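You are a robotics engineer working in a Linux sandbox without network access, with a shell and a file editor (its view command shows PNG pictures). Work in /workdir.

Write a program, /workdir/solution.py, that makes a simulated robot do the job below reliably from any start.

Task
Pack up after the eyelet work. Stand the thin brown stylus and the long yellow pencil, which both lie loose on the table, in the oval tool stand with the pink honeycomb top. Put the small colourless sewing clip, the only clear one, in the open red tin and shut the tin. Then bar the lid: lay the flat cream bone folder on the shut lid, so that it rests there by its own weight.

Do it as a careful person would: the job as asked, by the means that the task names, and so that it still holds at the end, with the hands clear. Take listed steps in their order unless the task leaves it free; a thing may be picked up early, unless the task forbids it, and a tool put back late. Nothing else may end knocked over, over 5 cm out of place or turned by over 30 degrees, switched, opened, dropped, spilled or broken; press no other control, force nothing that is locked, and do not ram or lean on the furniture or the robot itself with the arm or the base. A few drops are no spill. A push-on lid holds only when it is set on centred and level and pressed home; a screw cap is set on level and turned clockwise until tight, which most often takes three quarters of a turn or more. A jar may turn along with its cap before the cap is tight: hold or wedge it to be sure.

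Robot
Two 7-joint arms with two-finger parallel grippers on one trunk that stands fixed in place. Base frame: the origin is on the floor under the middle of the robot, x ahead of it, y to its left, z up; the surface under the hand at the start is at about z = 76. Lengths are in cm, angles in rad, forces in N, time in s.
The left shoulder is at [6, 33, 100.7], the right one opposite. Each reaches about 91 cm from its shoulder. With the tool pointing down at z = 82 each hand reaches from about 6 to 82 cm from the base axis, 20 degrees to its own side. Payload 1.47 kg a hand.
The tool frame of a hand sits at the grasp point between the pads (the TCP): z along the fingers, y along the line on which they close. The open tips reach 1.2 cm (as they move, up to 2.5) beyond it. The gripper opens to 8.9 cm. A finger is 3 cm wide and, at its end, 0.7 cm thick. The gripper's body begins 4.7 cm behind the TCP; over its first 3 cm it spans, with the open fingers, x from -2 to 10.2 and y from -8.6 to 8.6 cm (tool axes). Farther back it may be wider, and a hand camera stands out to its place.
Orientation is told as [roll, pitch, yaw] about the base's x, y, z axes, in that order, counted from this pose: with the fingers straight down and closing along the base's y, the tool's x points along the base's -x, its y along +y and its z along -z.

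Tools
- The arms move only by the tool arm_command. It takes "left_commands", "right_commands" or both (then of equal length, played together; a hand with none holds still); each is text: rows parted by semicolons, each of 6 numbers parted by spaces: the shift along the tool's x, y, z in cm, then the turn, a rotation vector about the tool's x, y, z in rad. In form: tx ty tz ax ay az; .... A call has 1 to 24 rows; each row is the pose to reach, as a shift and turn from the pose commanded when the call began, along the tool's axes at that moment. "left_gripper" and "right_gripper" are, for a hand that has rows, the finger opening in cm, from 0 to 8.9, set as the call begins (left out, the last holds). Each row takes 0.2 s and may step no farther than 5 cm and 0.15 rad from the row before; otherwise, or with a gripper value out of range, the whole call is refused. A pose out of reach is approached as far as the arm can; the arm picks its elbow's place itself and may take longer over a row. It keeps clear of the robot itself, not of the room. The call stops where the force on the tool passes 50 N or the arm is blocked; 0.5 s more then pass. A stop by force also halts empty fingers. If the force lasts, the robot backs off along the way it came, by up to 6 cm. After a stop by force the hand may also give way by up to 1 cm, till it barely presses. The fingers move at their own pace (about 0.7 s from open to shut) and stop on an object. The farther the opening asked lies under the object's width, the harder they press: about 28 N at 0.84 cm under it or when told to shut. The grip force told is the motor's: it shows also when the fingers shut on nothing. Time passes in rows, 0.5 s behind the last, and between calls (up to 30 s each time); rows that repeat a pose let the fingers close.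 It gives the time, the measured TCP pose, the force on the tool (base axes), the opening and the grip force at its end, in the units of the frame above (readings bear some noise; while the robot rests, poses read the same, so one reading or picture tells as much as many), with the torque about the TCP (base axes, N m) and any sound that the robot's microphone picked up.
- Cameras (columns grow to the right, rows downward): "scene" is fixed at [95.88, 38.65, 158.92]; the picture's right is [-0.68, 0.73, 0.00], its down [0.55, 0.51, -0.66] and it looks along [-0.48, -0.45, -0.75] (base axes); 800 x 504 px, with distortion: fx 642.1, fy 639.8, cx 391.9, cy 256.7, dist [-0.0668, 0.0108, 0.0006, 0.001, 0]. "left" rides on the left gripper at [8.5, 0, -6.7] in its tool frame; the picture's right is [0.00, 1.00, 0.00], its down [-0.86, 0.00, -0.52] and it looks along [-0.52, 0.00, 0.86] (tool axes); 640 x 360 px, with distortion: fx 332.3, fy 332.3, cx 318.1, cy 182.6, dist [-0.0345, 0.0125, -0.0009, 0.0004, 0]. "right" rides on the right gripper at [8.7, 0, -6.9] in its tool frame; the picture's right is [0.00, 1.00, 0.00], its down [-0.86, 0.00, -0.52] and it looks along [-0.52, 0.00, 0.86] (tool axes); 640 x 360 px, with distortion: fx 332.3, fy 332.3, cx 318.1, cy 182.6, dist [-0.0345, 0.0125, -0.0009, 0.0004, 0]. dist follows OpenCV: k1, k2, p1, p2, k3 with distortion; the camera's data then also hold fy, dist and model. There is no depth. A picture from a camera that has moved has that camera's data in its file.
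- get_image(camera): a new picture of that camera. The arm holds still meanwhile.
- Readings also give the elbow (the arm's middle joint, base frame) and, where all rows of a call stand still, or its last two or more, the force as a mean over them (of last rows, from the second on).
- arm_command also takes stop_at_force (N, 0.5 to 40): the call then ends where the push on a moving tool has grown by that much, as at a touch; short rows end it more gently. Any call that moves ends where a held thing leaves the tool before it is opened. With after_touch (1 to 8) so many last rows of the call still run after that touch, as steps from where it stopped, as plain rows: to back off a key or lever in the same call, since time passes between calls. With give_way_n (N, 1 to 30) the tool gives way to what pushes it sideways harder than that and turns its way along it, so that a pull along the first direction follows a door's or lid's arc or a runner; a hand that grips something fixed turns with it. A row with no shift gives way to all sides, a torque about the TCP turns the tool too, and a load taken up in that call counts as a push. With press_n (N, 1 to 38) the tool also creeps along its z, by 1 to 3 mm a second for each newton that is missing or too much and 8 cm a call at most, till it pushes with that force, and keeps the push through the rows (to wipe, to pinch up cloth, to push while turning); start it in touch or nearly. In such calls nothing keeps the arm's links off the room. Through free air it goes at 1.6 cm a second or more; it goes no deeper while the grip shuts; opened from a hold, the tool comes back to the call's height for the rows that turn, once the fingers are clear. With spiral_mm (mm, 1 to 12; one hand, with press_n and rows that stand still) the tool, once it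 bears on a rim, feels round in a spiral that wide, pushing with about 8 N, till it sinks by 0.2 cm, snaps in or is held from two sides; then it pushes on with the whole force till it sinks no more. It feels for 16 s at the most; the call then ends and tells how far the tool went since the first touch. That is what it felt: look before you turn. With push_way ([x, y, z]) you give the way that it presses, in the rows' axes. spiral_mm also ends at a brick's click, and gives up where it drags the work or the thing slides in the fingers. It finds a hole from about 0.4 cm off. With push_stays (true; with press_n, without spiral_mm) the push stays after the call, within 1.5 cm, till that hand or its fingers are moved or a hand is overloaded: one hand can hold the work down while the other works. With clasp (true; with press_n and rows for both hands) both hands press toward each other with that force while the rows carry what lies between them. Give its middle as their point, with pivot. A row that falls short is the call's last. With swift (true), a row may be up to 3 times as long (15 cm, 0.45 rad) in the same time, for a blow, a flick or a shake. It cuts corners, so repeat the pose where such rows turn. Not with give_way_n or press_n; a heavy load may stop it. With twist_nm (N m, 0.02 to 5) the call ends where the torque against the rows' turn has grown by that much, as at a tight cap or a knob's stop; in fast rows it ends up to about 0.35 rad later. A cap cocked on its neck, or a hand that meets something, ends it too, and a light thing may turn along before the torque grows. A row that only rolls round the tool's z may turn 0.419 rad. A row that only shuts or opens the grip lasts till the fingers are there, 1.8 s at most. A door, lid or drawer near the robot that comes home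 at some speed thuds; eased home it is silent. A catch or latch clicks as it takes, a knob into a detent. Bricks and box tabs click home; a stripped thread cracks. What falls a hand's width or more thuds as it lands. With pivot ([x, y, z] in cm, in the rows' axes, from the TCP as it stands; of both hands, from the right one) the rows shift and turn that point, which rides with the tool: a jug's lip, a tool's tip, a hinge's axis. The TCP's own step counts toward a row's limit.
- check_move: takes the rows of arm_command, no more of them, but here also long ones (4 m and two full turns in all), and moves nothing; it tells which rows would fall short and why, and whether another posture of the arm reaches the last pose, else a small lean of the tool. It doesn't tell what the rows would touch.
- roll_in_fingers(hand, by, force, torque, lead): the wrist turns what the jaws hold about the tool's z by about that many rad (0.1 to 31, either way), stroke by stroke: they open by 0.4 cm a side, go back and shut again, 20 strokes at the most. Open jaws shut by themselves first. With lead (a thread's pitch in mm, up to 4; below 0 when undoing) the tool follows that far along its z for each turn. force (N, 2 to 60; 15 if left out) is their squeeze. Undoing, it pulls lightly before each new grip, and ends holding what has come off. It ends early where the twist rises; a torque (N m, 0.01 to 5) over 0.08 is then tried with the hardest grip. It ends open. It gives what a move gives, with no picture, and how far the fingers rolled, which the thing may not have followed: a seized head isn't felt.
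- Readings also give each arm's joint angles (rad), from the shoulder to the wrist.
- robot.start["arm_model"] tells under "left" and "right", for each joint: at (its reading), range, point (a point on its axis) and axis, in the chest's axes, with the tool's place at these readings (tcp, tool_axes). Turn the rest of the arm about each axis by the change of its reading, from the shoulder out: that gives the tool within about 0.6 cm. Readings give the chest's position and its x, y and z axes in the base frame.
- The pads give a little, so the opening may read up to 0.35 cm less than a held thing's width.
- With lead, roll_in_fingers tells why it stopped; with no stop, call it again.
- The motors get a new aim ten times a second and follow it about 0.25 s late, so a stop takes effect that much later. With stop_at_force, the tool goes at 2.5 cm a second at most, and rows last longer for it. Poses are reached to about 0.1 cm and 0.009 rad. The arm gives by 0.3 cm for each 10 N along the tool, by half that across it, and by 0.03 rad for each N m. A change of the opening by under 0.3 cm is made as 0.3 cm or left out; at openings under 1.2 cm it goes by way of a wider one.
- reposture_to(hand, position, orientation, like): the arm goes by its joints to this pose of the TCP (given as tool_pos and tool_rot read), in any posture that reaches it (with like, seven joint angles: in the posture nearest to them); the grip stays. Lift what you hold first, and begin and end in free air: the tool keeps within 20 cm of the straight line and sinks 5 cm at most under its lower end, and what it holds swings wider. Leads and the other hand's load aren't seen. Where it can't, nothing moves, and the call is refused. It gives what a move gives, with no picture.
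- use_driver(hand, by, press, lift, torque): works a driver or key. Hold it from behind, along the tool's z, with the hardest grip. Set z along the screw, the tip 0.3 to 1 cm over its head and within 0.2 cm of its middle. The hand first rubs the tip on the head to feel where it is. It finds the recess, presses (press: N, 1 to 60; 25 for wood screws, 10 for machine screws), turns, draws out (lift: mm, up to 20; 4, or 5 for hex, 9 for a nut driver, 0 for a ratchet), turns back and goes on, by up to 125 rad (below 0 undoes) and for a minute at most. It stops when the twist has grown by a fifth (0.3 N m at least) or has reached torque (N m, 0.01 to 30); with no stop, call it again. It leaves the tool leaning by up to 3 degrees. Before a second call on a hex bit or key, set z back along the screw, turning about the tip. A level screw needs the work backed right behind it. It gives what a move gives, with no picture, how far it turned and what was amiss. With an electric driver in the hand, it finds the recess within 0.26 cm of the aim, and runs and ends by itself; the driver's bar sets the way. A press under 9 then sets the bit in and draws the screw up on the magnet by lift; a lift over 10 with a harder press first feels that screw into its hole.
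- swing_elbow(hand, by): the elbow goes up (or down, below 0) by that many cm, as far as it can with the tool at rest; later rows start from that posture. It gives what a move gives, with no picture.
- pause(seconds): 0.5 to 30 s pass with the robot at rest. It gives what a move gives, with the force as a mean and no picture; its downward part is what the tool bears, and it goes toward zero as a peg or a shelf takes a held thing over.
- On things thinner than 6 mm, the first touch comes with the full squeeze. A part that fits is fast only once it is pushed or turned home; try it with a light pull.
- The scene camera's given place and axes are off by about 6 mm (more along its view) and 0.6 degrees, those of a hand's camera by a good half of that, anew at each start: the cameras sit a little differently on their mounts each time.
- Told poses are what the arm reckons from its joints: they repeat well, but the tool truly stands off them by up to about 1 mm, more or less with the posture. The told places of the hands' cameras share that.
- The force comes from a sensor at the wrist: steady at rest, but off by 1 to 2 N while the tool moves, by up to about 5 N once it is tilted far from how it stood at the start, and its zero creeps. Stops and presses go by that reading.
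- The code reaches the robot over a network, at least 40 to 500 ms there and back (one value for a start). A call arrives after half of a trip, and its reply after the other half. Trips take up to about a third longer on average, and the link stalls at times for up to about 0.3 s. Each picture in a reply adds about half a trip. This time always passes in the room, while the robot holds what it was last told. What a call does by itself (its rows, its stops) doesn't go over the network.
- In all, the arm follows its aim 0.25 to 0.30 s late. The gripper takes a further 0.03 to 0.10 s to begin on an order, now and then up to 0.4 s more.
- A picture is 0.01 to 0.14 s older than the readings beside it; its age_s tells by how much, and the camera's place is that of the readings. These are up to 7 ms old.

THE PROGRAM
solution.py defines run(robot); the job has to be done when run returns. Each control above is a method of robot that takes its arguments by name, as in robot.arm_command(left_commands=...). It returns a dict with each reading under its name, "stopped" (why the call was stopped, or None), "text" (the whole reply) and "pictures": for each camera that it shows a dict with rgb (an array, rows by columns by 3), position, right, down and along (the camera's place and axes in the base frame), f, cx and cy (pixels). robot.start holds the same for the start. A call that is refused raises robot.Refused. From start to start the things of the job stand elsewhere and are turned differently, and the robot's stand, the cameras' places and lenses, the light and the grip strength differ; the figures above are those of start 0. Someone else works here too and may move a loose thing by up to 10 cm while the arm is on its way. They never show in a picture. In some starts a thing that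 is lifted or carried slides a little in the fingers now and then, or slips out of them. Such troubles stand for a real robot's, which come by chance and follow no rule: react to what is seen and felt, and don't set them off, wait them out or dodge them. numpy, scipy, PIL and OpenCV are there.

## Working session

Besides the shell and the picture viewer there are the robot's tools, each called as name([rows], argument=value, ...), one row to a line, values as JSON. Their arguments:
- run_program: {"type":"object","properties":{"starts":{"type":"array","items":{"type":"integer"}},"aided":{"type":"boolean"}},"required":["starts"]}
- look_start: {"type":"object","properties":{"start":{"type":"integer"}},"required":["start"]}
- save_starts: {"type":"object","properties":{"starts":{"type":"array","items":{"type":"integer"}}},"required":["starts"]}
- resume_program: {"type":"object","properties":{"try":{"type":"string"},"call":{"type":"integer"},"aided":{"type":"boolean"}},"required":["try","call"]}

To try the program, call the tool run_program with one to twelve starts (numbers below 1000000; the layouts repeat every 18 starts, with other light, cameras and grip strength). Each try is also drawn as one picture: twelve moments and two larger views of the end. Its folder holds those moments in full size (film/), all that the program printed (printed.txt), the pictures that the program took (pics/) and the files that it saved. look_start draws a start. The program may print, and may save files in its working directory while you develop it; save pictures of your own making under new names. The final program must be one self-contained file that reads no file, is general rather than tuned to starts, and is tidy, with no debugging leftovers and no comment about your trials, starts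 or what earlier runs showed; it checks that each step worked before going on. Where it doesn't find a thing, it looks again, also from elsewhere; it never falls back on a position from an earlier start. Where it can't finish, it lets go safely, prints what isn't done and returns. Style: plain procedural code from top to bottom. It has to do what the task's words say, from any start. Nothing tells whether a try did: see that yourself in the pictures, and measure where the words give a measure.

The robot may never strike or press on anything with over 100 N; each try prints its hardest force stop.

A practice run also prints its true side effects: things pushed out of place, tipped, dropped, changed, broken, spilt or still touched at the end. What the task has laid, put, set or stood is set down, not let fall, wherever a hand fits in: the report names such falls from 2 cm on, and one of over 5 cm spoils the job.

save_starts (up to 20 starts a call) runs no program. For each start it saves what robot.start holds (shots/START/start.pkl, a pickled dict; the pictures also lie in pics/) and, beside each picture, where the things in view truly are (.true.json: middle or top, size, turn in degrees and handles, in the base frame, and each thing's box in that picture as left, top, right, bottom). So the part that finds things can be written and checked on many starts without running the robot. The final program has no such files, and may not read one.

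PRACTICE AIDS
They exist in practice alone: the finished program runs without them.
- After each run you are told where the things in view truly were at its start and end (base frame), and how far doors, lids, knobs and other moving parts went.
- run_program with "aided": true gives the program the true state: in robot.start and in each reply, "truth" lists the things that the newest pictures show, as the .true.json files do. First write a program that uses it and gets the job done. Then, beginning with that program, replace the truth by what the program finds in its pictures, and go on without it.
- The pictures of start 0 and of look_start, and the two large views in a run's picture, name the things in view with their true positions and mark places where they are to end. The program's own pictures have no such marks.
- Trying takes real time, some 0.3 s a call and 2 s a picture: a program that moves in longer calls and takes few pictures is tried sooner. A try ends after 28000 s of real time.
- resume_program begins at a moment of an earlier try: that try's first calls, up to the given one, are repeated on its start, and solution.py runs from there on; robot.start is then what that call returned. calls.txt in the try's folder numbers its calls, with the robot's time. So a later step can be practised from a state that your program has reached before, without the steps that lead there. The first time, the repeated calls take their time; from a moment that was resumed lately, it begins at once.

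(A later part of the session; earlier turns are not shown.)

```bash
cd /workdir; ls . src dev runs; cat src/a_head.py src/b_vision.py
```

```text
.:
dev
pics
runs
shots
solution.py
src
start0

dev:
a.png
b.png
base.py
e1.py
e2.py
e3.py
e4.py
geo.py
h0.png
m0.png
m1.png
m2.png
mont.py
t1.py
t2.py
t3.py
t4.py
t5.py
tab.py

runs:
002_start0
003_start3
004_start3
005_start0

src:
a_head.py
b_vision.py
"""Pack up after the eyelet work: stylus and pencil into the stand, clip into the tin, lid shut, folder on the lid.

Lengths are in cm and angles in rad. A thing's place is (x, y, yaw) on the table. A hand's pose is
(x, y, z, spin, lean x, lean y): spin is the side on which its camera stands, lean is the way in
which the fingers point, with the angle from the vertical as its length.
"""
import cv2
import numpy as np
from scipy import ndimage, optimize
from scipy.spatial.transform import Rotation

TABLE = 76.0
STAND_TOP, STAND_FLOOR = TABLE + 3.4, TABLE + 0.4
TIN_FLOOR, TIN_RIM, TIN_TOP = TABLE + 0.1, TABLE + 1.0, TABLE + 1.15
HINGE, LID_LENGTH, LID_OPEN = 3.7, 7.5, np.radians(115)
HOLES = [(0.4 + 1.8 * k, 0.3) for k in (-2, -1, 0, 1)]        # the whole diamond holes, in the stand's axes
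RODS = {"stylus": {"length": 13.0, "cone": 2.1, "width": 0.56, "grip": 8.5},
        "pencil": {"length": 15.0, "cone": 1.6, "width": 0.72, "grip": 8.8}}
SHOULDER = {"left": np.array([6.0, 33.0, 100.7]), "right": np.array([6.0, -33.0, 100.7])}
CAMERA = np.array([8.6, 0.0, -6.8])                           # in the tool's axes
VIEW = np.array([-0.52, 0.0, 0.854])
FINGER_END, FINGER_HALF, OPEN = 2.5, 1.5, 8.9
AREA = np.array([[18.0, -62.0], [100.0, 62.0]])               # the part of the room that is searched and mapped
CELL = 0.5


class Trouble(Exception):
    """A step didn't go as it should; it is begun again from a new look."""


# ---------------------------------------------------------------- geometry

def heading(angle):
    return np.array([np.cos(angle), np.sin(angle)])


def wrap(angle):
    return (angle + np.pi) % (2 * np.pi) - np.pi


def on_thing(place, along, across, z):
    """Points given in a thing's own axes, in the base frame."""
    along, across, z = np.broadcast_arrays(along, across, z)
    c, s = heading(place[2])
    return np.stack([place[0] + along * c - across * s, place[1] + along * s + across * c, z], -1)


def in_thing(place, xy):
    d = np.asarray(xy)[..., :2] - place[:2]
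    return d @ heading(place[2]), d @ heading(place[2] + np.pi / 2)


def outline(along, across, length, width, corner):
    """Signed distance from a rounded rectangle, negative inside."""
    u, v = np.abs(along) - length / 2 + corner, np.abs(across) - width / 2 + corner
    return np.hypot(np.maximum(u, 0), np.maximum(v, 0)) + np.minimum(np.maximum(u, v), 0) - corner


def grid(half_along, half_across, step):
    n, m = round(half_along / step), round(half_across / step)
    return np.meshgrid(np.arange(-n, n + 1) * step, np.arange(-m, m + 1) * step, indexing="ij")


def ramp(value, low, high):
    return np.clip((value - low) / (high - low), 0, 1)


def improve(score, start, steps):
    """Climbs from start to the nearest top of score."""
    start = np.array(start, float)
    simplex = np.vstack([start, start + np.diag(steps)])
    best = optimize.minimize(lambda q: -score(q), start, method="Nelder-Mead",
                             options={"initial_simplex": simplex, "xatol": 2e-3, "fatol": 1e-4, "maxfev": 400})
    return best.x, -best.fun


# ---------------------------------------------------------------- pictures

def project(pic, points):
    """Pixels of points in the base frame; what lies far outside the view lands far outside the picture."""
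    d = np.asarray(points, float) - pic["position"]
    depth = np.maximum(d @ pic["along"], 0.1)
    x, y = np.clip(d @ pic["right"] / depth, -2, 2), np.clip(d @ pic["down"] / depth, -2, 2)
    k1, k2, p1, p2, k3 = pic["dist"]
    r = x * x + y * y
    gain = 1 + r * (k1 + r * (k2 + r * k3))
    return np.stack([pic["cx"] + pic["f"] * (x * gain + 2 * p1 * x * y + p2 * (r + 2 * x * x)),
                     pic["cy"] + pic["fy"] * (y * gain + p1 * (r + 2 * y * y) + 2 * p2 * x * y)], -1)


def at_height(pic, pixel, z):
    """The point at height z that a pixel shows."""
    matrix = np.array([[pic["f"], 0, pic["cx"]], [0, pic["fy"], pic["cy"]], [0, 0, 1]])
    x, y = cv2.undistortPoints(np.array([[pixel]], float), matrix, np.array(pic["dist"], float)).ravel()
    ray = x * pic["right"] + y * pic["down"] + pic["along"]
    return pic["position"] + ray * (z - pic["position"][2]) / ray[2]


def sample(image, pixels):
    return ndimage.map_coordinates(image, [pixels[..., 1], pixels[..., 0]], output=np.float32, order=1)


def log_colours(rgb):
    return np.log(cv2.GaussianBlur(rgb.astype(np.float32), (0, 0), 0.6) + 4)


def prepare(raw, table_colour, offset, tcp, axes, opening):
    """A hand's picture with its camera put right, its colours told against the table's, and its fingers masked."""
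    pic = dict(raw, position=raw["position"] + axes @ offset)
    r, g, b = np.moveaxis(log_colours(raw["rgb"]) - table_colour, -1, 0)
    pic.update(light=g, blue=b, red=r - g, yellow=g - b)
    seen = np.ones(g.shape, np.uint8)
    end = np.interp(opening, [3, 5, OPEN], [FINGER_END, 2.3, 1.25]) + 0.2
    for side in (-1, 1):
        corners = [(x, side * (opening / 2 + y), z) for x in (-1.7, 1.7)
                   for y, z in ((-0.1, end), (1.0, end), (-0.1, end - 5.5), (3.0, end - 5.5))]
        cv2.fillConvexPoly(seen, cv2.convexHull(project(pic, tcp + np.array(corners) @ axes.T).astype(np.int32)), 0)
    pic["seen"] = seen.astype(np.float32)
    return pic


def camera_offset(shots):
    """How far a hand's camera sits off its told place, from the outline of the open fingers; and how sure that is.

    The fingers are dark and stay put, so the brightest of several pictures shows them best.
    """
    raw, tcp, axes, opening = shots[-1]
    bright = np.max([log_colours(shot[0]["rgb"]).mean(2) for shot in shots], 0)
    edges = FINGER_EDGES
    t = np.linspace(0, 1, 10)[:, None]
    lines = [(np.array(a) + t * np.subtract(b, a) + [0, opening / 2, 0]) * [1, side, 1] for side in (-1, 1) for a, b in edges]
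    points = tcp + np.array(lines) @ axes.T
    way = np.diff(project(raw, points[:, [0, -1]]), axis=1)
    out = way[..., ::-1] * [1, -1] / np.linalg.norm(way, axis=-1, keepdims=True) * np.repeat([1, -1], len(edges))[:, None, None]

    def contrast(offset, reach):
        pixels = project(raw, points - axes @ offset)
        return np.tanh((sample(bright, pixels + reach * out) - sample(bright, pixels - reach * out)) / 0.7).mean()

    offset = max(np.stack(np.meshgrid(*[np.arange(-0.9, 1, 0.3)] * 3), -1).reshape(-1, 3), key=lambda o: contrast(o, 6))
    for reach in (6, 3, 1):
        offset, _ = improve(lambda o: contrast(o, reach), offset, [0.03 * reach] * 3)
    return offset, contrast(offset, 2.5)


def top_view(pic, z, step, around=None, radius=None):
    """The picture laid out on the level plane at height z: rows run along x, columns along y."""
    low, high = AREA if around is None else (around[:2] - radius, around[:2] + radius)
    x, y = np.meshgrid(np.arange(low[0], high[0], step), np.arange(low[1], high[1], step), indexing="ij")
    pixels = project(pic, np.stack([x, y, np.full_like(x, z)], -1))
    view = {key: sample(pic[key], pixels) for key in ("light", "red", "yellow", "seen")}
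    view.update(low=low, step=step, seen=view["seen"] > 0.99)
    return view


def disc(width, step):
    size = int(width / step) // 2 * 2 + 1
    return cv2.getStructuringElement(cv2.MORPH_ELLIPSE, (size, size))


def narrow(view, values, width):
    """By how much the values stand out as something narrower than width."""
    values = cv2.GaussianBlur(values, (0, 0), 0.6)
    return values - cv2.morphologyEx(np.where(view["seen"], values, np.float32(9)), cv2.MORPH_OPEN, disc(width, view["step"]))


# ---------------------------------------------------------------- what the things look like
# Each look is a list of (clue, zone, weight): the mean of a clue (0 to 1) over a zone in the thing's axes.

def rod_zones(clue, name):
    body, width = RODS[name]["length"] - RODS[name]["cone"], RODS[name]["width"]
    return [(clue, lambda a, b: outline(a, b, body, width, 0.1) < -0.05, 1),
            (clue, lambda a, b: np.abs(outline(a, b, body, width, 0.1) - 0.55) < 0.25, -1)]


def pencil_look(v):
    return rod_zones(ramp(narrow(v, v["yellow"], 1.8), 0.1, 0.5) * ramp(v["yellow"], 0.35, 0.6), "pencil")


def stylus_look(v):
    brown = ramp(narrow(v, v["red"] + v["yellow"], 1.5), 0.06, 0.24) * ramp(v["light"], 0.15, -0.1)
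    return rod_zones(brown * ramp(v["red"], 0.6, 0.45) * ramp(v["yellow"], 0.4, 0.25) * ramp(v["yellow"], -0.08, 0.02), "stylus")


def clip_look(v):
    pale = ramp(narrow(v, v["light"], 2.2), 0.1, 0.35)
    clear = pale * ramp(np.abs(v["red"] + 0.09), 0.2, 0.11) * ramp(np.abs(v["yellow"] + 0.03), 0.16, 0.09)
    return [(clear, lambda a, b: outline(a, b, 2.7, 1.0, 0.1) < 0, 1),
            (pale, lambda a, b: np.abs(outline(a, b, 2.7, 1.0, 0.1) - 0.45) < 0.3, -1.5)]


def folder_edge(along, across):
    """Signed distance from the folder's outline; its pointed end lies towards +along."""
    half = 0.9 * np.sqrt(np.clip(1 - (np.maximum(along - 4.6, 0) / 2.75) ** 2, 0, 1))
    return np.maximum(outline(along, across, 14.5, 1.8, 0.6), np.abs(across) - half)


def folder_look(v):
    bright = ramp(v["light"], 0.25, 0.55)
    cream = bright * ramp(v["yellow"], 0.0, 0.06) * ramp(v["yellow"], 0.3, 0.22) * ramp(v["red"], 0.1, 0.02)
    return [(cream, lambda a, b: folder_edge(a, b) < -0.05, 1),
            (bright, lambda a, b: np.abs(folder_edge(a, b) - 0.35) < 0.25, -1)]


def tin_edge(along, across):
    """Signed distance from the tin's rim; its hinge lies towards +along."""
    return outline(along, across, 7.25, 6.35, 0.8)


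def open_tin_look(v):
    pale = ramp(v["light"], -0.15, 0.45) * ramp(v["red"], 0.25, 0.05)
    red = ramp(v["red"], 0.4, 0.7)
    return [(pale, lambda a, b: tin_edge(a, b) < -0.3, 0.7),
            (pale, lambda a, b: np.abs(tin_edge(a, b) - 0.6) < 0.35, -0.7),
            (red, lambda a, b: (np.abs(a - 4.4) < 0.5) & (np.abs(b) < 2.3), 0.6),
            (red, lambda a, b: tin_edge(a, b) < -0.3, -1),
            (red, lambda a, b: (np.abs(tin_edge(a, b) - 1.0) < 0.4) & (a < 2), -0.6)]


def shut_tin_look(v):
    red = ramp(v["red"], 0.25, 0.45)
    return [(red, lambda a, b: np.abs(tin_edge(a, b) + 0.15) < 0.22, 1),
            (red, lambda a, b: np.abs(tin_edge(a, b) + 0.9) < 0.3, -0.7),
            (red, lambda a, b: np.abs(tin_edge(a, b) - 0.6) < 0.3, -0.7)]


def stand_edge(along, across):
    return outline(along, across, 10.3, 5.3, 2.65)


def stand_look(v):
    rosy = ramp(v["red"], 0.08, 0.2)
    pink = rosy * ramp(v["light"], -0.1, 0.2)
    return [(pink, lambda a, b: np.abs(stand_edge(a, b) + 0.33) < 0.25, 1),
            (ramp(v["light"], 0.2, -0.3) * rosy, lambda a, b: stand_edge(a, b) < -0.8, 0.5),
            (pink, lambda a, b: stand_edge(a, b) < -0.8, -0.5),
            (rosy, lambda a, b: np.abs(stand_edge(a, b) - 0.6) < 0.3, -0.7)]


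# name: look, height of what is seen, half size, angles to try, least score, distance for a close look
LOOKS = {"stylus": (stylus_look, TABLE + 0.3, 6.5, np.arange(0, 180, 3), 0.4, 22),
         "pencil": (pencil_look, TABLE + 0.35, 7.7, np.arange(0, 180, 3), 0.45, 23),
         "clip": (clip_look, TABLE + 0.55, 2.3, np.arange(0, 180, 12), 0.5, 20),
         "folder": (folder_look, TABLE + 0.7, 8.0, np.arange(0, 360, 5), 0.45, 27),
         "open tin": (open_tin_look, TABLE + 0.6, 6.2, np.arange(0, 360, 8), 0.55, 24),
         "shut tin": (shut_tin_look, TIN_TOP, 5.8, np.arange(0, 180, 6), 0.4, 24),
         "stand": (stand_look, STAND_TOP, 6.3, np.arange(0, 180, 6), 0.55, 24)}


def match(pic, name, around=None, radius=None, z=None):
    """The place (x, y, yaw) at which the picture looks most like the thing, and the score of that."""
    look, height, half, angles = LOOKS[name][:4]
    z = height if z is None else z
    view = top_view(pic, z, 0.15, around, None if around is None else radius + half)
    parts = [(np.float32(clue * view["seen"]), zone, weight) for clue, zone, weight in look(view)]
    x, y = grid(half, half, view["step"])
    rim = 0 if around is None else len(x) // 2
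    best, place = -9, None
    for yaw in np.radians(angles):
        a, b = in_thing(np.array([0, 0, yaw]), np.stack([x, y], -1))
        total = sum(cv2.filter2D(clue, -1, np.float32(zone(a, b) * weight / zone(a, b).sum()), borderType=cv2.BORDER_CONSTANT)
                    for clue, zone, weight in parts)
        _, top, _, (column, row) = cv2.minMaxLoc(total[rim:len(total) - rim, rim:total.shape[1] - rim])
        if top > best:
            best, place = top, np.append(view["low"] + (np.array([row, column]) + rim) * view["step"], yaw)

    view = top_view(pic, z, 0.06, place, half + 2.5)
    a, b = grid(half, half, 0.09)
    parts = [(cv2.GaussianBlur(np.float32(clue * view["seen"]), (0, 0), 1), a[zone(a, b)], b[zone(a, b)], weight)
             for clue, zone, weight in look(view)]

    def score(q):
        return sum(weight * sample(clue, (on_thing(q, a, b, 0)[:, 1::-1] - view["low"][::-1]) / view["step"]).mean()
                   for clue, a, b, weight in parts)

    return improve(score, place, [0.15, 0.15, 0.04])


def rod_point(pic, name, body):
    """From the place of a rod's body: the rod's middle with the yaw towards its point, or None if the ends look alike."""
    rod, z = RODS[name], LOOKS[name][1]
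    half, step = (rod["length"] - rod["cone"]) / 2, 0.05
    along = np.arange(half - 5, half + 5, step)
    kernel = np.r_[np.full(30, -1 / 30), np.full(16, 1 / 16), np.zeros(14)]
    ends = []
    for yaw in (body[2], body[2] + np.pi):
        place = np.append(body[:2], yaw)
        pixels = project(pic, on_thing(place, along[:, None], np.array([-0.75, -0.05, 0.05, 0.75]), z))
        blue = sample(pic["blue"], pixels)
        middle = blue[:, 1:3].mean(1)
        ridge = np.median([middle - blue[:, 0], middle - blue[:, 3], 0 * middle], 0) * (sample(pic["seen"], pixels).min(1) > 0.99)
        steps = ndimage.correlate1d(np.clip(ridge, -0.3, 0.4), kernel, mode="constant")
        k = 40 + np.argmax(steps[40:-30])
        ends.append((ridge[k + 2:k + 16].mean(), on_thing(place, along[k] + rod["cone"] - rod["length"] / 2, 0, 0), yaw))
    (other, _, _), (shine, middle, yaw) = sorted(ends, key=lambda end: end[0])
    return np.append(middle[:2], wrap(yaw)) if shine > max(other, 0) + 0.06 else None


def lattice(along, across):
    """Brightness of the stand's top: a solid rim round a lattice of overlapping rings."""
    u, v = (along - HOLES[0][0] + 0.9) % 1.8 - 0.9, (across - HOLES[0][1] + 0.9) % 1.8 - 0.9
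    rib = np.min([np.abs(np.hypot(u - i, v - j) - 1.275) for i, j in ((1.8, 0), (-1.8, 0), (0, 1.8), (0, -1.8))], 0)
    return np.maximum(ramp(rib, 0.15, 0.01), ramp(stand_edge(along, across), -0.72, -0.58))


def fit_lattice(pic, place):
    """The stand's exact place near the given one, the height at which the picture shows its top, and the fit's score."""
    a, b = grid(5.2, 2.7, 0.07)
    keep = (stand_edge(a, b) < -0.3) & (sample(pic["seen"], project(pic, on_thing(place, a, b, STAND_TOP))) > 0.99)
    if keep.sum() < 2500:
        return place, STAND_TOP, 0.0
    a, b = a[keep], b[keep]
    model = lattice(a, b) - lattice(a, b).mean()
    model /= np.linalg.norm(model)
    image = np.exp(pic["light"])
    sight = (np.append(place[:2], STAND_TOP) - pic["position"]) / (STAND_TOP - pic["position"][2])

    def slid(q):
        return np.append(q[:2] + sight[:2] * q[3], q[2])

    def score(q):
        values = sample(image, project(pic, on_thing(slid(q), a, b, STAND_TOP + q[3])))
        return values @ model / (np.linalg.norm(values - values.mean()) + 1e-6)

    shifts = np.stack(grid(0.9, 0.9, 0.15), -1).reshape(-1, 2)
    best, fit = improve(score, max((np.r_[place[:2] + d, place[2], 0] for d in shifts), key=score), [0.08, 0.08, 0.02, 0.15])
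    return slid(best), STAND_TOP + best[3], fit


def fit_rim(pic, place):
    """The open tin's exact place, from the thin bright line of its rim."""
    view = top_view(pic, TIN_RIM, 0.04, place, 6.5)
    line = cv2.GaussianBlur(np.float32(ramp(narrow(view, view["light"], 0.45), 0.03, 0.4) * view["seen"]), (0, 0), 1.5)
    a, b = grid(4, 3.5, 0.04)
    keep = (np.abs(tin_edge(a, b)) < 0.03) & (a < 3.2)

    def score(q):
        return sample(line, (on_thing(q, a[keep], b[keep], 0)[:, 1::-1] - view["low"][::-1]) / view["step"]).mean()

    shifts = np.stack(grid(0.6, 0.6, 0.1), -1).reshape(-1, 2)
    return improve(score, max((place + [dx, dy, turn] for dx, dy in shifts for turn in (-0.06, 0, 0.06)), key=score), [0.05, 0.05, 0.02])


def recognise(pic, name, around=None, radius=None, z=None):
    """The thing's place and the score of the match, or None if the picture doesn't show it."""
    place, score = match(pic, name, around, radius, z)
    if score < LOOKS[name][4]:
        return None
    if name in RODS:
        place = rod_point(pic, name, place)
    elif name == "stand":
        place, _, fit = max((fit_lattice(pic, place + [0, 0, turn]) for turn in (0, np.pi)), key=lambda f: f[2])
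        place = place if fit > 0.6 else None
    elif name == "open tin":
        exact, fit = fit_rim(pic, place)
        place = exact if fit > 0.25 else place
    return None if place is None else (place, score)
```

```bash
cd /workdir; cat dev/base.py dev/e4.py; cat dev/geo.py; cat dev/t4.py; cat dev/t5.py
```

```text
import numpy as np, cv2, pickle, time
from scipy.spatial.transform import Rotation as Rot
np.set_printoptions(precision=3, suppress=True, linewidth=160)
R0 = np.diag([-1.0, 1.0, -1.0])
S = {}
def rpy(r, p, y): return Rot.from_euler('xyz', [r, p, y]).as_matrix() @ R0
def pose(h):
    r = S['last']
    return np.array(r[h + '_tool_pos'], float), rpy(*r[h + '_tool_rot'])
def keep(r):
    S['last'] = {**S['last'], **r}
    return r
def go(h, p, R=None, grip=None, step=4.0, turn=0.13, **kw):
    p0, Ra = pose(h)
    R = Ra if R is None else R
    d = Ra.T @ (np.array(p, float) - p0); w = Rot.from_matrix(Ra.T @ R).as_rotvec()
    n = int(max(1, np.ceil(np.linalg.norm(d) / step), np.ceil(np.linalg.norm(w) / turn)))
    if n > 24:
        f = 22 / n
        r = go(h, p0 + f * (np.array(p) - p0), Ra @ Rot.from_rotvec(w * f).as_matrix(), grip, step, turn, **kw)
        if r['stopped']: return r
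        return go(h, p, R, grip, step, turn, **kw)
    rows = '; '.join(' '.join('%.4f' % v for v in np.r_[d, w] * (i + 1) / n) for i in range(n))
    a = {h + '_commands': rows}
    if grip is not None: a[h + '_gripper'] = grip
    r = keep(S['robot'].arm_command(**a, **kw))
    q, Rq = pose(h)
    print('go', h, np.array(p), '->', q, 'rot err %.3f' % np.linalg.norm(Rot.from_matrix(Rq.T @ R).as_rotvec()), r['stopped'], 'F', r[h + '_wrist_force'], 'w', r[h + '_width'], r[h+'_finger_force'], 'J', r[h + '_joint angles'], list(r.get('pictures', {})), 't', r['t'])
    return r
def grip(h, w):
    r = keep(S['robot'].arm_command(**{h + '_commands': '0 0 0 0 0 0', h + '_gripper': w}))
    print('grip', h, w, r[h + '_width'], r[h + '_finger_force'], r['stopped'])
    return r
def snap(c, name):
    r = S['robot'].get_image(camera=c)
    p = dict(r['pictures'][c]); p['last'] = {k: v for k, v in S['last'].items() if k != 'pictures'}; p['truth'] = r.get('truth')
    pickle.dump(p, open(name + '.pkl', 'wb'))
    cv2.imwrite(name + '.png', p['rgb'][:, :, ::-1])
    return r
def truth(name):
    T = S['robot'].start['truth']
    if isinstance(T, dict): T = T['things']
    return [t for t in T if t['name'] == name][0]
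def begin(robot):
    S['robot'] = robot; S['last'] = dict(robot.start)
def cam_at(h, c, R):
    return np.array(c) - R @ np.array([8.6, 0, -6.8])
def frame(psi, t):
    c, s = np.cos(psi), np.sin(psi)
    x = np.array([np.cos(t) * c, np.cos(t) * s, np.sin(t)]); z = np.array([np.sin(t) * c, np.sin(t) * s, -np.cos(t)])
    return np.column_stack([x, np.cross(z, x), z])
PSI = {'right': np.pi, 'left': -np.pi}
def angles(h):
    R = pose(h)[1]
    psi = np.arctan2(R[0, 1], -R[1, 1]); psi += 2 * np.pi * np.round((PSI[h] - psi) / (2 * np.pi))
    PSI[h] = psi
    return psi, np.arctan2(R[2, 0], -R[2, 2])
def mv(h, p, psi=None, t=None, grip=None, step=3.5, turn=0.13, quiet=False, hold=0, **kw):
    p = np.array(p, float)
    for it in range(6):
        p0, Ra = pose(h); a0, t0 = angles(h)
        psi = a0 if psi is None else psi; t = t0 if t is None else t
        n = int(max(1, np.ceil(np.linalg.norm(p - p0) / step), np.ceil(np.hypot(psi - a0, t - t0) / turn)))
        rows = []
        for i in range(1, min(n, 20) + 1):
            f = i / n
            rows.append(np.r_[Ra.T @ (p - p0) * f, Rot.from_matrix(Ra.T @ frame(a0 + f * (psi - a0), t0 + f * (t - t0))).as_rotvec()])
        PSI[h] = a0 + f * (psi - a0)
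        rows += [rows[-1]] * hold
        a = {h + '_commands': '; '.join(' '.join('%.4f' % v for v in r) for r in rows)}
        if grip is not None: a[h + '_gripper'] = grip
        r = keep(S['robot'].arm_command(**a, **kw))
        if n <= 20 or r['stopped']: break
    q, Rq = pose(h)
    extra = [l for l in r['text'].split('\n') if not l.startswith(('t:', 'left_', 'right_', 'chest', 'stopped')) and 'joints allow' not in l]
    if not quiet: print('mv', h, p, '%.2f %.2f' % (psi, t), 'err', q - p, '%.3f' % np.linalg.norm(Rot.from_matrix(Rq.T @ frame(psi, t)).as_rotvec()), (r['stopped'] or '')[:70], 'F', r[h + '_wrist_force'], 'w', r[h + '_width'], r[h+'_finger_force'], 'J', r[h + '_joint angles'], 't', r['t'], extra)
    return r
import json
def tr(r, *names):
    return [(x['name'][:9], x['centre'], x.get('yaw'), x.get('tilt'), x.get('now')) for x in r['truth'] if x['name'] in names]
def view(h, pt, dist, name):
    sh = np.array([6, 33 if h == 'left' else -33]); d = np.array(pt[:2]) - sh
    psi = np.arctan2(d[1], d[0]); t = np.interp(np.hypot(*d), [28, 55, 80], [0, 0.45, 0.8])
    R = frame(psi, t); c = np.array([pt[0], pt[1], 76]) - dist * R @ np.array([-0.52, 0, 0.854])
    p = cam_at(h, c, R); q = pose(h)[0]
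    if q[2] < 95: mv(h, [q[0], q[1], 95], quiet=True)
    mv(h, [p[0], p[1], max(p[2], 95)], psi, t, grip=8.9, quiet=True)
    mv(h, p, psi, t)
    return snap(h, name)
def low(psi, t):
    return frame(psi, t) @ np.array([-1.5 if t > 0.02 else 0, 0, 2.52])
def pinch(h, g, psi, t, w, floor=76.0):
    g = np.array([g[0], g[1], floor]) - low(psi, t)
    q = pose(h)[0]
    mv(h, [g[0], g[1], max(q[2], g[2] + 3)], psi, t, grip=w, quiet=True)
    mv(h, g + [0, 0, 1.0], psi, t)
    mv(h, g + [0, 0, -0.5], psi, t, step=0.25, stop_at_force=2)
    grip(h, 0)
def run(robot):
    begin(robot)
    N = ('pencil', 'embossing stylus', 'tool stand')
    st = np.array(truth('tool stand')['centre']); tin = np.array(truth('eyelet tin')['centre']); cl = np.array(truth('sewing clip')['centre']); bf = np.array(truth('bone folder')['centre'])
    mv('left', [35, 38, 100], 0, 0)
    print(robot.check_move(right_commands='0 0 10 0 0 0; -70 0 10 0 0 0'))
    print(robot.check_move(right_commands='0 0 10 0 0 0'))
    view('right', st - [10, 0, 0], 42, 'survey')
    for name, L, hole in (('embossing stylus', 13, 2.21), ('pencil', 15, -3.28)):
        k = name[:3]
        c = np.array(truth(name)['centre'])
        view('right', c, 24, k + '_v')
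        pinch('right', c, 0, 0, 2.4)
        snap('right', k + '_h0')
        mv('right', pose('right')[0] + [0, 0, 1.5])
        rel = np.array([st[0] - 13, st[1] - 4, 76])
        mv('right', rel + [0, 0, 4], 1.4, 0)
        mv('right', rel + [0, 0, 2.0], step=0.25, stop_at_force=2)
        grip('right', 2.4)
        r = view('right', rel, 22, k + '_v2'); print(tr(r, *N))
        c = np.array([x for x in r['truth'] if x['name'] == name][0]['centre'])
        u = np.array([np.cos(1.4), np.sin(1.4), 0]); tipw = c + u * L / 2
        pinch('right', tipw - 8.5 * u, 1.4, np.pi / 4, 2.4)
        p, R = pose('right'); tip = R.T @ (tipw - p); print('tip', tip)
        snap('right', k + '_h1')
        mv('right', p + [0, 0, 3])
        psi, t = np.pi, -np.pi / 4; o = frame(psi, t) @ tip
        mv('right', [p[0], p[1], 79 - o[2]], psi, t)
        hl = np.array([st[0] - 0.28, st[1] + hole, 0])
        mv('right', hl + [-5, 0, 77] - o)
        mv('right', hl + [-5, 0, 75] - o, step=0.2, stop_at_force=1.5)
        print('tip touch', pose('right')[0] + pose('right')[1] @ tip)
        r = snap('right', k + '_touch'); print(tr(r, *N))
        mv('right', hl + [-5, 0, 80.3] - o); snap('right', k + '_before')
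        mv('right', hl + [0, 0, 80.3] - o); mv('right', hl + [0, 0, 80.0] - o, psi, t)
        r = snap('right', k + '_hover'); print(tr(r, *N))
        mv('right', hl + [0, 0, 75.8] - o, step=0.25, stop_at_force=2.5)
        print('tip in', pose('right')[0] + pose('right')[1] @ tip)
        grip('right', 2.0)
        p, R = pose('right'); mv('right', p - R[:, 2] * 3 + [-4, 0, 0], step=1.5)
        r = snap('right', k + '_after'); print(tr(r, *N))
        mv('right', pose('right')[0] + [-3, 0, 8])
    r = view('right', st, 32, 'standing'); print(tr(r, *N))
    mv('right', [35, -38, 100], 0, 0)
    N = ('sewing clip', 'eyelet tin', 'tin lid', 'clip jaw')
    view('left', tin, 28, 'tin_v')
    view('left', cl, 22, 'clip_v')
    pinch('left', cl, np.pi / 2, 0, 2.6)
    r = snap('left', 'clip_h'); print(tr(r, *N))
    mv('left', pose('left')[0] + [0, 0, 9])
    mv('left', tin + [-1.0, -1.8, 11], -np.pi / 2, 0)
    r = snap('left', 'clip_over'); print(tr(r, *N))
    mv('left', [tin[0] - 1.5, tin[1] - 1.7, 79.25])
    grip('left', 1.7)
    mv('left', pose('left')[0] + [0, 0, 6])
    r = snap('left', 'clip_after'); print(tr(r, *N))
    view('left', tin, 26, 'tin_v2')
    H = tin + [0, 3.7, 0.6]
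    def arc(a, rad=6.0, off=1.5):
        return H + rad * np.array([0, -np.cos(a), np.sin(a)]) + np.array([0, np.sin(a), np.cos(a)]) * 0.7 + [0, 0.75 * min(1, a / 0.8), 2.5]
    a = np.radians(115)
    mv('left', arc(a) + [0, 2, 8], 0, 0, grip=0)
    mv('left', arc(a) + [0, 2, 0])
    for d in (115, 105, 95, 85, 70, 55, 40, 25, 12):
        mv('left', arc(np.radians(d)), step=0.5)
        r = snap('scene', 'lid%d' % d); print(d, tr(r, *N))
    r = mv('left', arc(0) + [0, 0, -1.5], step=0.2, stop_at_force=12); print(r['text'][-400:])
    mv('left', pose('left')[0] + [0, 0, 5])
    r = view('left', tin, 26, 'tin_v3'); print(tr(r, *N))
    mv('left', [35, 38, 100], 0, 0)
    N = ('bone folder', 'eyelet tin', 'tin lid', 'pear card')
    view('right', bf, 30, 'bf_v')
    psi = np.radians(6); u = np.array([np.cos(psi), np.sin(psi), 0]); t = 0.3
    pinch('right', bf - 3.5 * u, psi, t, 3.4, 76.2)
    p, R = pose('right'); mid = R.T @ (bf - p)
    r = snap('right', 'bf_h0'); print(tr(r, *N))
    mv('right', p + [0, 0, 7])
    r = snap('right', 'bf_h1'); print(tr(r, *N))
    tin = np.array([x for x in snap('scene', 'x')['truth'] if x['name'] == 'eyelet tin'][0]['centre'])
    mv('right', p + [0, 0, 17])
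    psi = 0.7; o = frame(psi, t) @ mid
    mv('right', [tin[0] - o[0], tin[1] - o[1], p[2] + 17], psi, t)
    r = snap('right', 'bf_h2'); print(tr(r, *N))
    mv('right', tin + [0, 0, 3] - o)
    mv('right', tin + [0, 0, 0] - o, step=0.2, stop_at_force=1.5)
    r = snap('right', 'bf_h3'); print(tr(r, *N))
    grip('right', 3.4)
    r = view('right', tin, 30, 'final'); print(tr(r, *N))
import numpy as np, cv2, pickle, json
def project(p, X):
    X=np.asarray(X,float); d=X-p['position']
    z=d@p['along']; x=d@p['right']/z; y=d@p['down']/z
    k1,k2,p1,p2,k3=p['dist']; r=x*x+y*y; g=1+r*(k1+r*(k2+r*k3))
    return np.stack([p['cx']+p['f']*(x*g+2*p1*x*y+p2*(r+2*x*x)), p['cy']+p['fy']*(y*g+p1*(r+2*y*y)+2*p2*x*y)],-1)
def ray(p, uv):
    uv=np.asarray(uv,float); K=np.array([[p['f'],0,p['cx']],[0,p['fy'],p['cy']],[0,0,1]])
    n=cv2.undistortPoints(uv.reshape(-1,1,2),K,np.asarray(p['dist'],float)).reshape(-1,2)
    d=n[:,:1]*p['right']+n[:,1:]*p['down']+p['along']
    return (d/np.linalg.norm(d,axis=1,keepdims=True)).reshape(uv.shape[:-1]+(3,))
def plane(p,uv,z):
    d=ray(p,uv); return p['position']+d*((z-p['position'][2])/d[...,2])[...,None]
def rect(p,c,hx,hy,z,res):
    xs=np.arange(-hx,hx,res)+c[0]; ys=np.arange(-hy,hy,res)+c[1]
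    X,Y=np.meshgrid(xs,ys,indexing='ij')
    uv=project(p,np.stack([X,Y,np.full_like(X,z)],-1)).astype(np.float32)
    return cv2.remap(p['rgb'],uv[...,0],uv[...,1],cv2.INTER_CUBIC)
def load(f):
    if f.endswith('.pkl'): return pickle.load(open(f,'rb'))
    p=json.load(open(f[:-4]+'.json'))
    p={k:(np.array(v) if isinstance(v,list) else v) for k,v in p.items()}
    p['rgb']=cv2.imread(f)[:,:,::-1].copy(); return p
def tri(ps,uvs):
    A=np.zeros((3,3));b=np.zeros(3)
    for p,uv in zip(ps,uvs):
        d=ray(p,uv);M=np.eye(3)-np.outer(d,d);A+=M;b+=M@p['position']
    return np.linalg.solve(A,b)
import sys; sys.path.insert(0,'dev')
from geo import load
import json,pickle,time
exec(open('src/a_head.py').read()+open('src/b_vision.py').read())
np.set_printoptions(precision=3,suppress=True,linewidth=170)
R0=np.diag([-1.,1,-1])
def shot(p,h,last=None):
    l=last or p['last']; return p,np.array(l[h+'_tool_pos']),Rotation.from_euler('xyz',l[h+'_tool_rot']).as_matrix()@R0,l[h+'_width']
def E(q):
    xo,yo,zo,xt,zt,zp,xf,dy=q
    return [((xo,yo,-0.5),(xo,yo,0.8)),((xt,0.6,zt),(xt,0.3,zt)),((0.9,0,zp),(-0.9,0,zp)),((xf,dy,0.6),(xf,dy,-1.0))]
if __name__=='__main__':
    data=[]
    for f,h,c in [('runs/003_start3/top93.pkl','right',(50,-18)),('runs/003_start3/top93b.pkl','right',(50,-18)),('runs/003_start3/top93c.pkl','right',(50,-18)),('runs/002_start0/stand_obl.pkl','right',(60,-8)),('runs/005_start0/standing.pkl','right',(60,-8)),('runs/005_start0/emb_hover.pkl','right',(60,-8)),('runs/005_start0/pen_hover.pkl','right',(60,-8)),('runs/002_start0/tin_obl.pkl','left',(60,-8))]:
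        p,tcp,ax,w=shot(load(f),h); tc=np.median(log_colours(p['rgb']).reshape(-1,3),0)
        pic=prepare(p,tc,np.zeros(3),tcp,ax,w)
        pl,z,fit=fit_lattice(pic,np.array([c[0],c[1],np.pi/2]))
        off=ax.T@(np.array([c[0],c[1],79.4])-np.append(pl[:2],z))
        print(f,pl,z,fit,'offset',off)
        data.append((p,tcp,ax,w,off))
    # finger outline with known offsets
    o3=np.mean([d[4] for d in data[:3]],0); o0=np.mean([data[i][4] for i in (3,5,6)],0)
    sets=[([shot(load(f'runs/003_start3/{n}.pkl'),'right') for n in('top93','top93b','top110')],o3),([shot(load(f'runs/005_start0/{n}.pkl'),'right') for n in('pen_v','pen_v2','standing')],o0)]
    B=[np.max([log_colours(s[0]['rgb']).mean(2) for s in sh],0) for sh,_ in sets]
    def sc(q,reach):
        tot=0
        for (sh,off),bright in zip(sets,B):
            raw,tcp,axes,opening=sh[-1]; edges=E(q); t=np.linspace(0,1,10)[:,None]
            lines=[(np.array(a)+t*np.subtract(b,a)+[0,opening/2,0])*[1,side,1] for side in(-1,1) for a,b in edges]
            points=tcp+np.array(lines)@axes.T; way=np.diff(project(raw,points[:,[0,-1]]),axis=1)
            out=way[...,::-1]*[1,-1]/np.linalg.norm(way,axis=-1,keepdims=True)*np.repeat([1,-1],len(edges))[:,None,None]
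            px=project(raw,points-axes@off); tot+=np.tanh((sample(bright,px+reach*out)-sample(bright,px-reach*out))/0.7).mean()
        return tot/2
    q=np.array([1.5,0.7,0,1.5,1.1,1.15,-1.4,0])
    for reach in(6,3,2,1,1): q,s=improve(lambda q:sc(np.r_[1.5,q[1],0,1.5,q[4:7],0],reach),q,[0.1]*8); print(reach,q,s)
    FINGER_EDGES=E(np.r_[1.5,q[1],0,1.5,q[4:7],0].round(2)); print(FINGER_EDGES)
    for sh,off in sets: print(off,camera_offset(sh))
exec(open('dev/t4.py').read().split("if __name__")[0])
from scipy.optimize import least_squares
def homog(pic,c):
    pl,z,fit=fit_lattice(pic,np.array([c[0],c[1],np.pi/2]))
    a,b=grid(5.2,2.7,0.05); k=(stand_edge(a,b)<-0.3)&(sample(pic['seen'],project(pic,on_thing(pl,a,b,z)))>0.99); a,b=a[k],b[k]
    m=lattice(a,b); m=m-m.mean(); m/=np.linalg.norm(m); img=np.exp(pic['light'])
    def W(q,a,b):
        w=1+q[6]*a*0.02+q[7]*b*0.05
        return project(pic,on_thing(pl,(a+q[0]+q[2]*a*.2+q[3]*b*.4)/w,(b+q[1]+q[4]*a*.2+q[5]*b*.4)/w,z))
    def res(q):
        v=sample(img,W(q,a,b)).astype(float); v-=v.mean(); return v/np.linalg.norm(v)-m
    r=optimize.minimize(lambda q:(res(q)**2).sum(),np.zeros(8),method='Powell',options=dict(direc=np.eye(8)*0.02,xtol=1e-3))
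    i=np.random.RandomState(0).choice(len(a),30)
    return on_thing(np.array([c[0],c[1],np.pi/2]),a[i],b[i],79.4),W(r.x,a[i],b[i]),fit
def cal(files,h,c):
    D=[]
    for f in files:
        p,tcp,ax,w=shot(load(f),h); pic=prepare(p,np.median(log_colours(p['rgb']).reshape(-1,3),0),np.zeros(3),tcp,ax,w)
        X,uv,fit=homog(pic,c)
        if fit>0.75: D.append((p,ax,X,uv))
    for nf in(6,7,9):
        def res(q):
            q=np.r_[q,np.zeros(9-len(q))];o=[]
            for p,ax,X,uv in D:
                Rr=Rotation.from_rotvec(ax@q[3:6]).as_matrix()
                pp=dict(p,position=p['position']+ax@q[:3],right=Rr@p['right'],down=Rr@p['down'],along=Rr@p['along'],f=p['f']*(1+q[6]),fy=p['fy']*(1+q[6]),cx=p['cx']+q[7],cy=p['cy']+q[8])
                o.append((project(pp,X)-uv).ravel())
            return np.concatenate(o)
        r=least_squares(res,np.zeros(nf)); print(h,len(D),nf,r.x.round(4).tolist(),'rms px',np.sqrt((r.fun**2).mean()))
cal([f'runs/002_start0/{n}.pkl' for n in('stand_obl','stand_lo','stand_hi')]+[f'runs/005_start0/{n}.pkl' for n in('standing','emb_hover','pen_hover','survey','emb_before','pen_before','final','bf_h2')],'right',(60,-8))
cal([f'runs/003_start3/{n}.pkl' for n in('top110','top93','top93b','top93c','held2')]+['runs/004_start3/p_0.00_0.00.pkl'],'right',(50,-18))
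```

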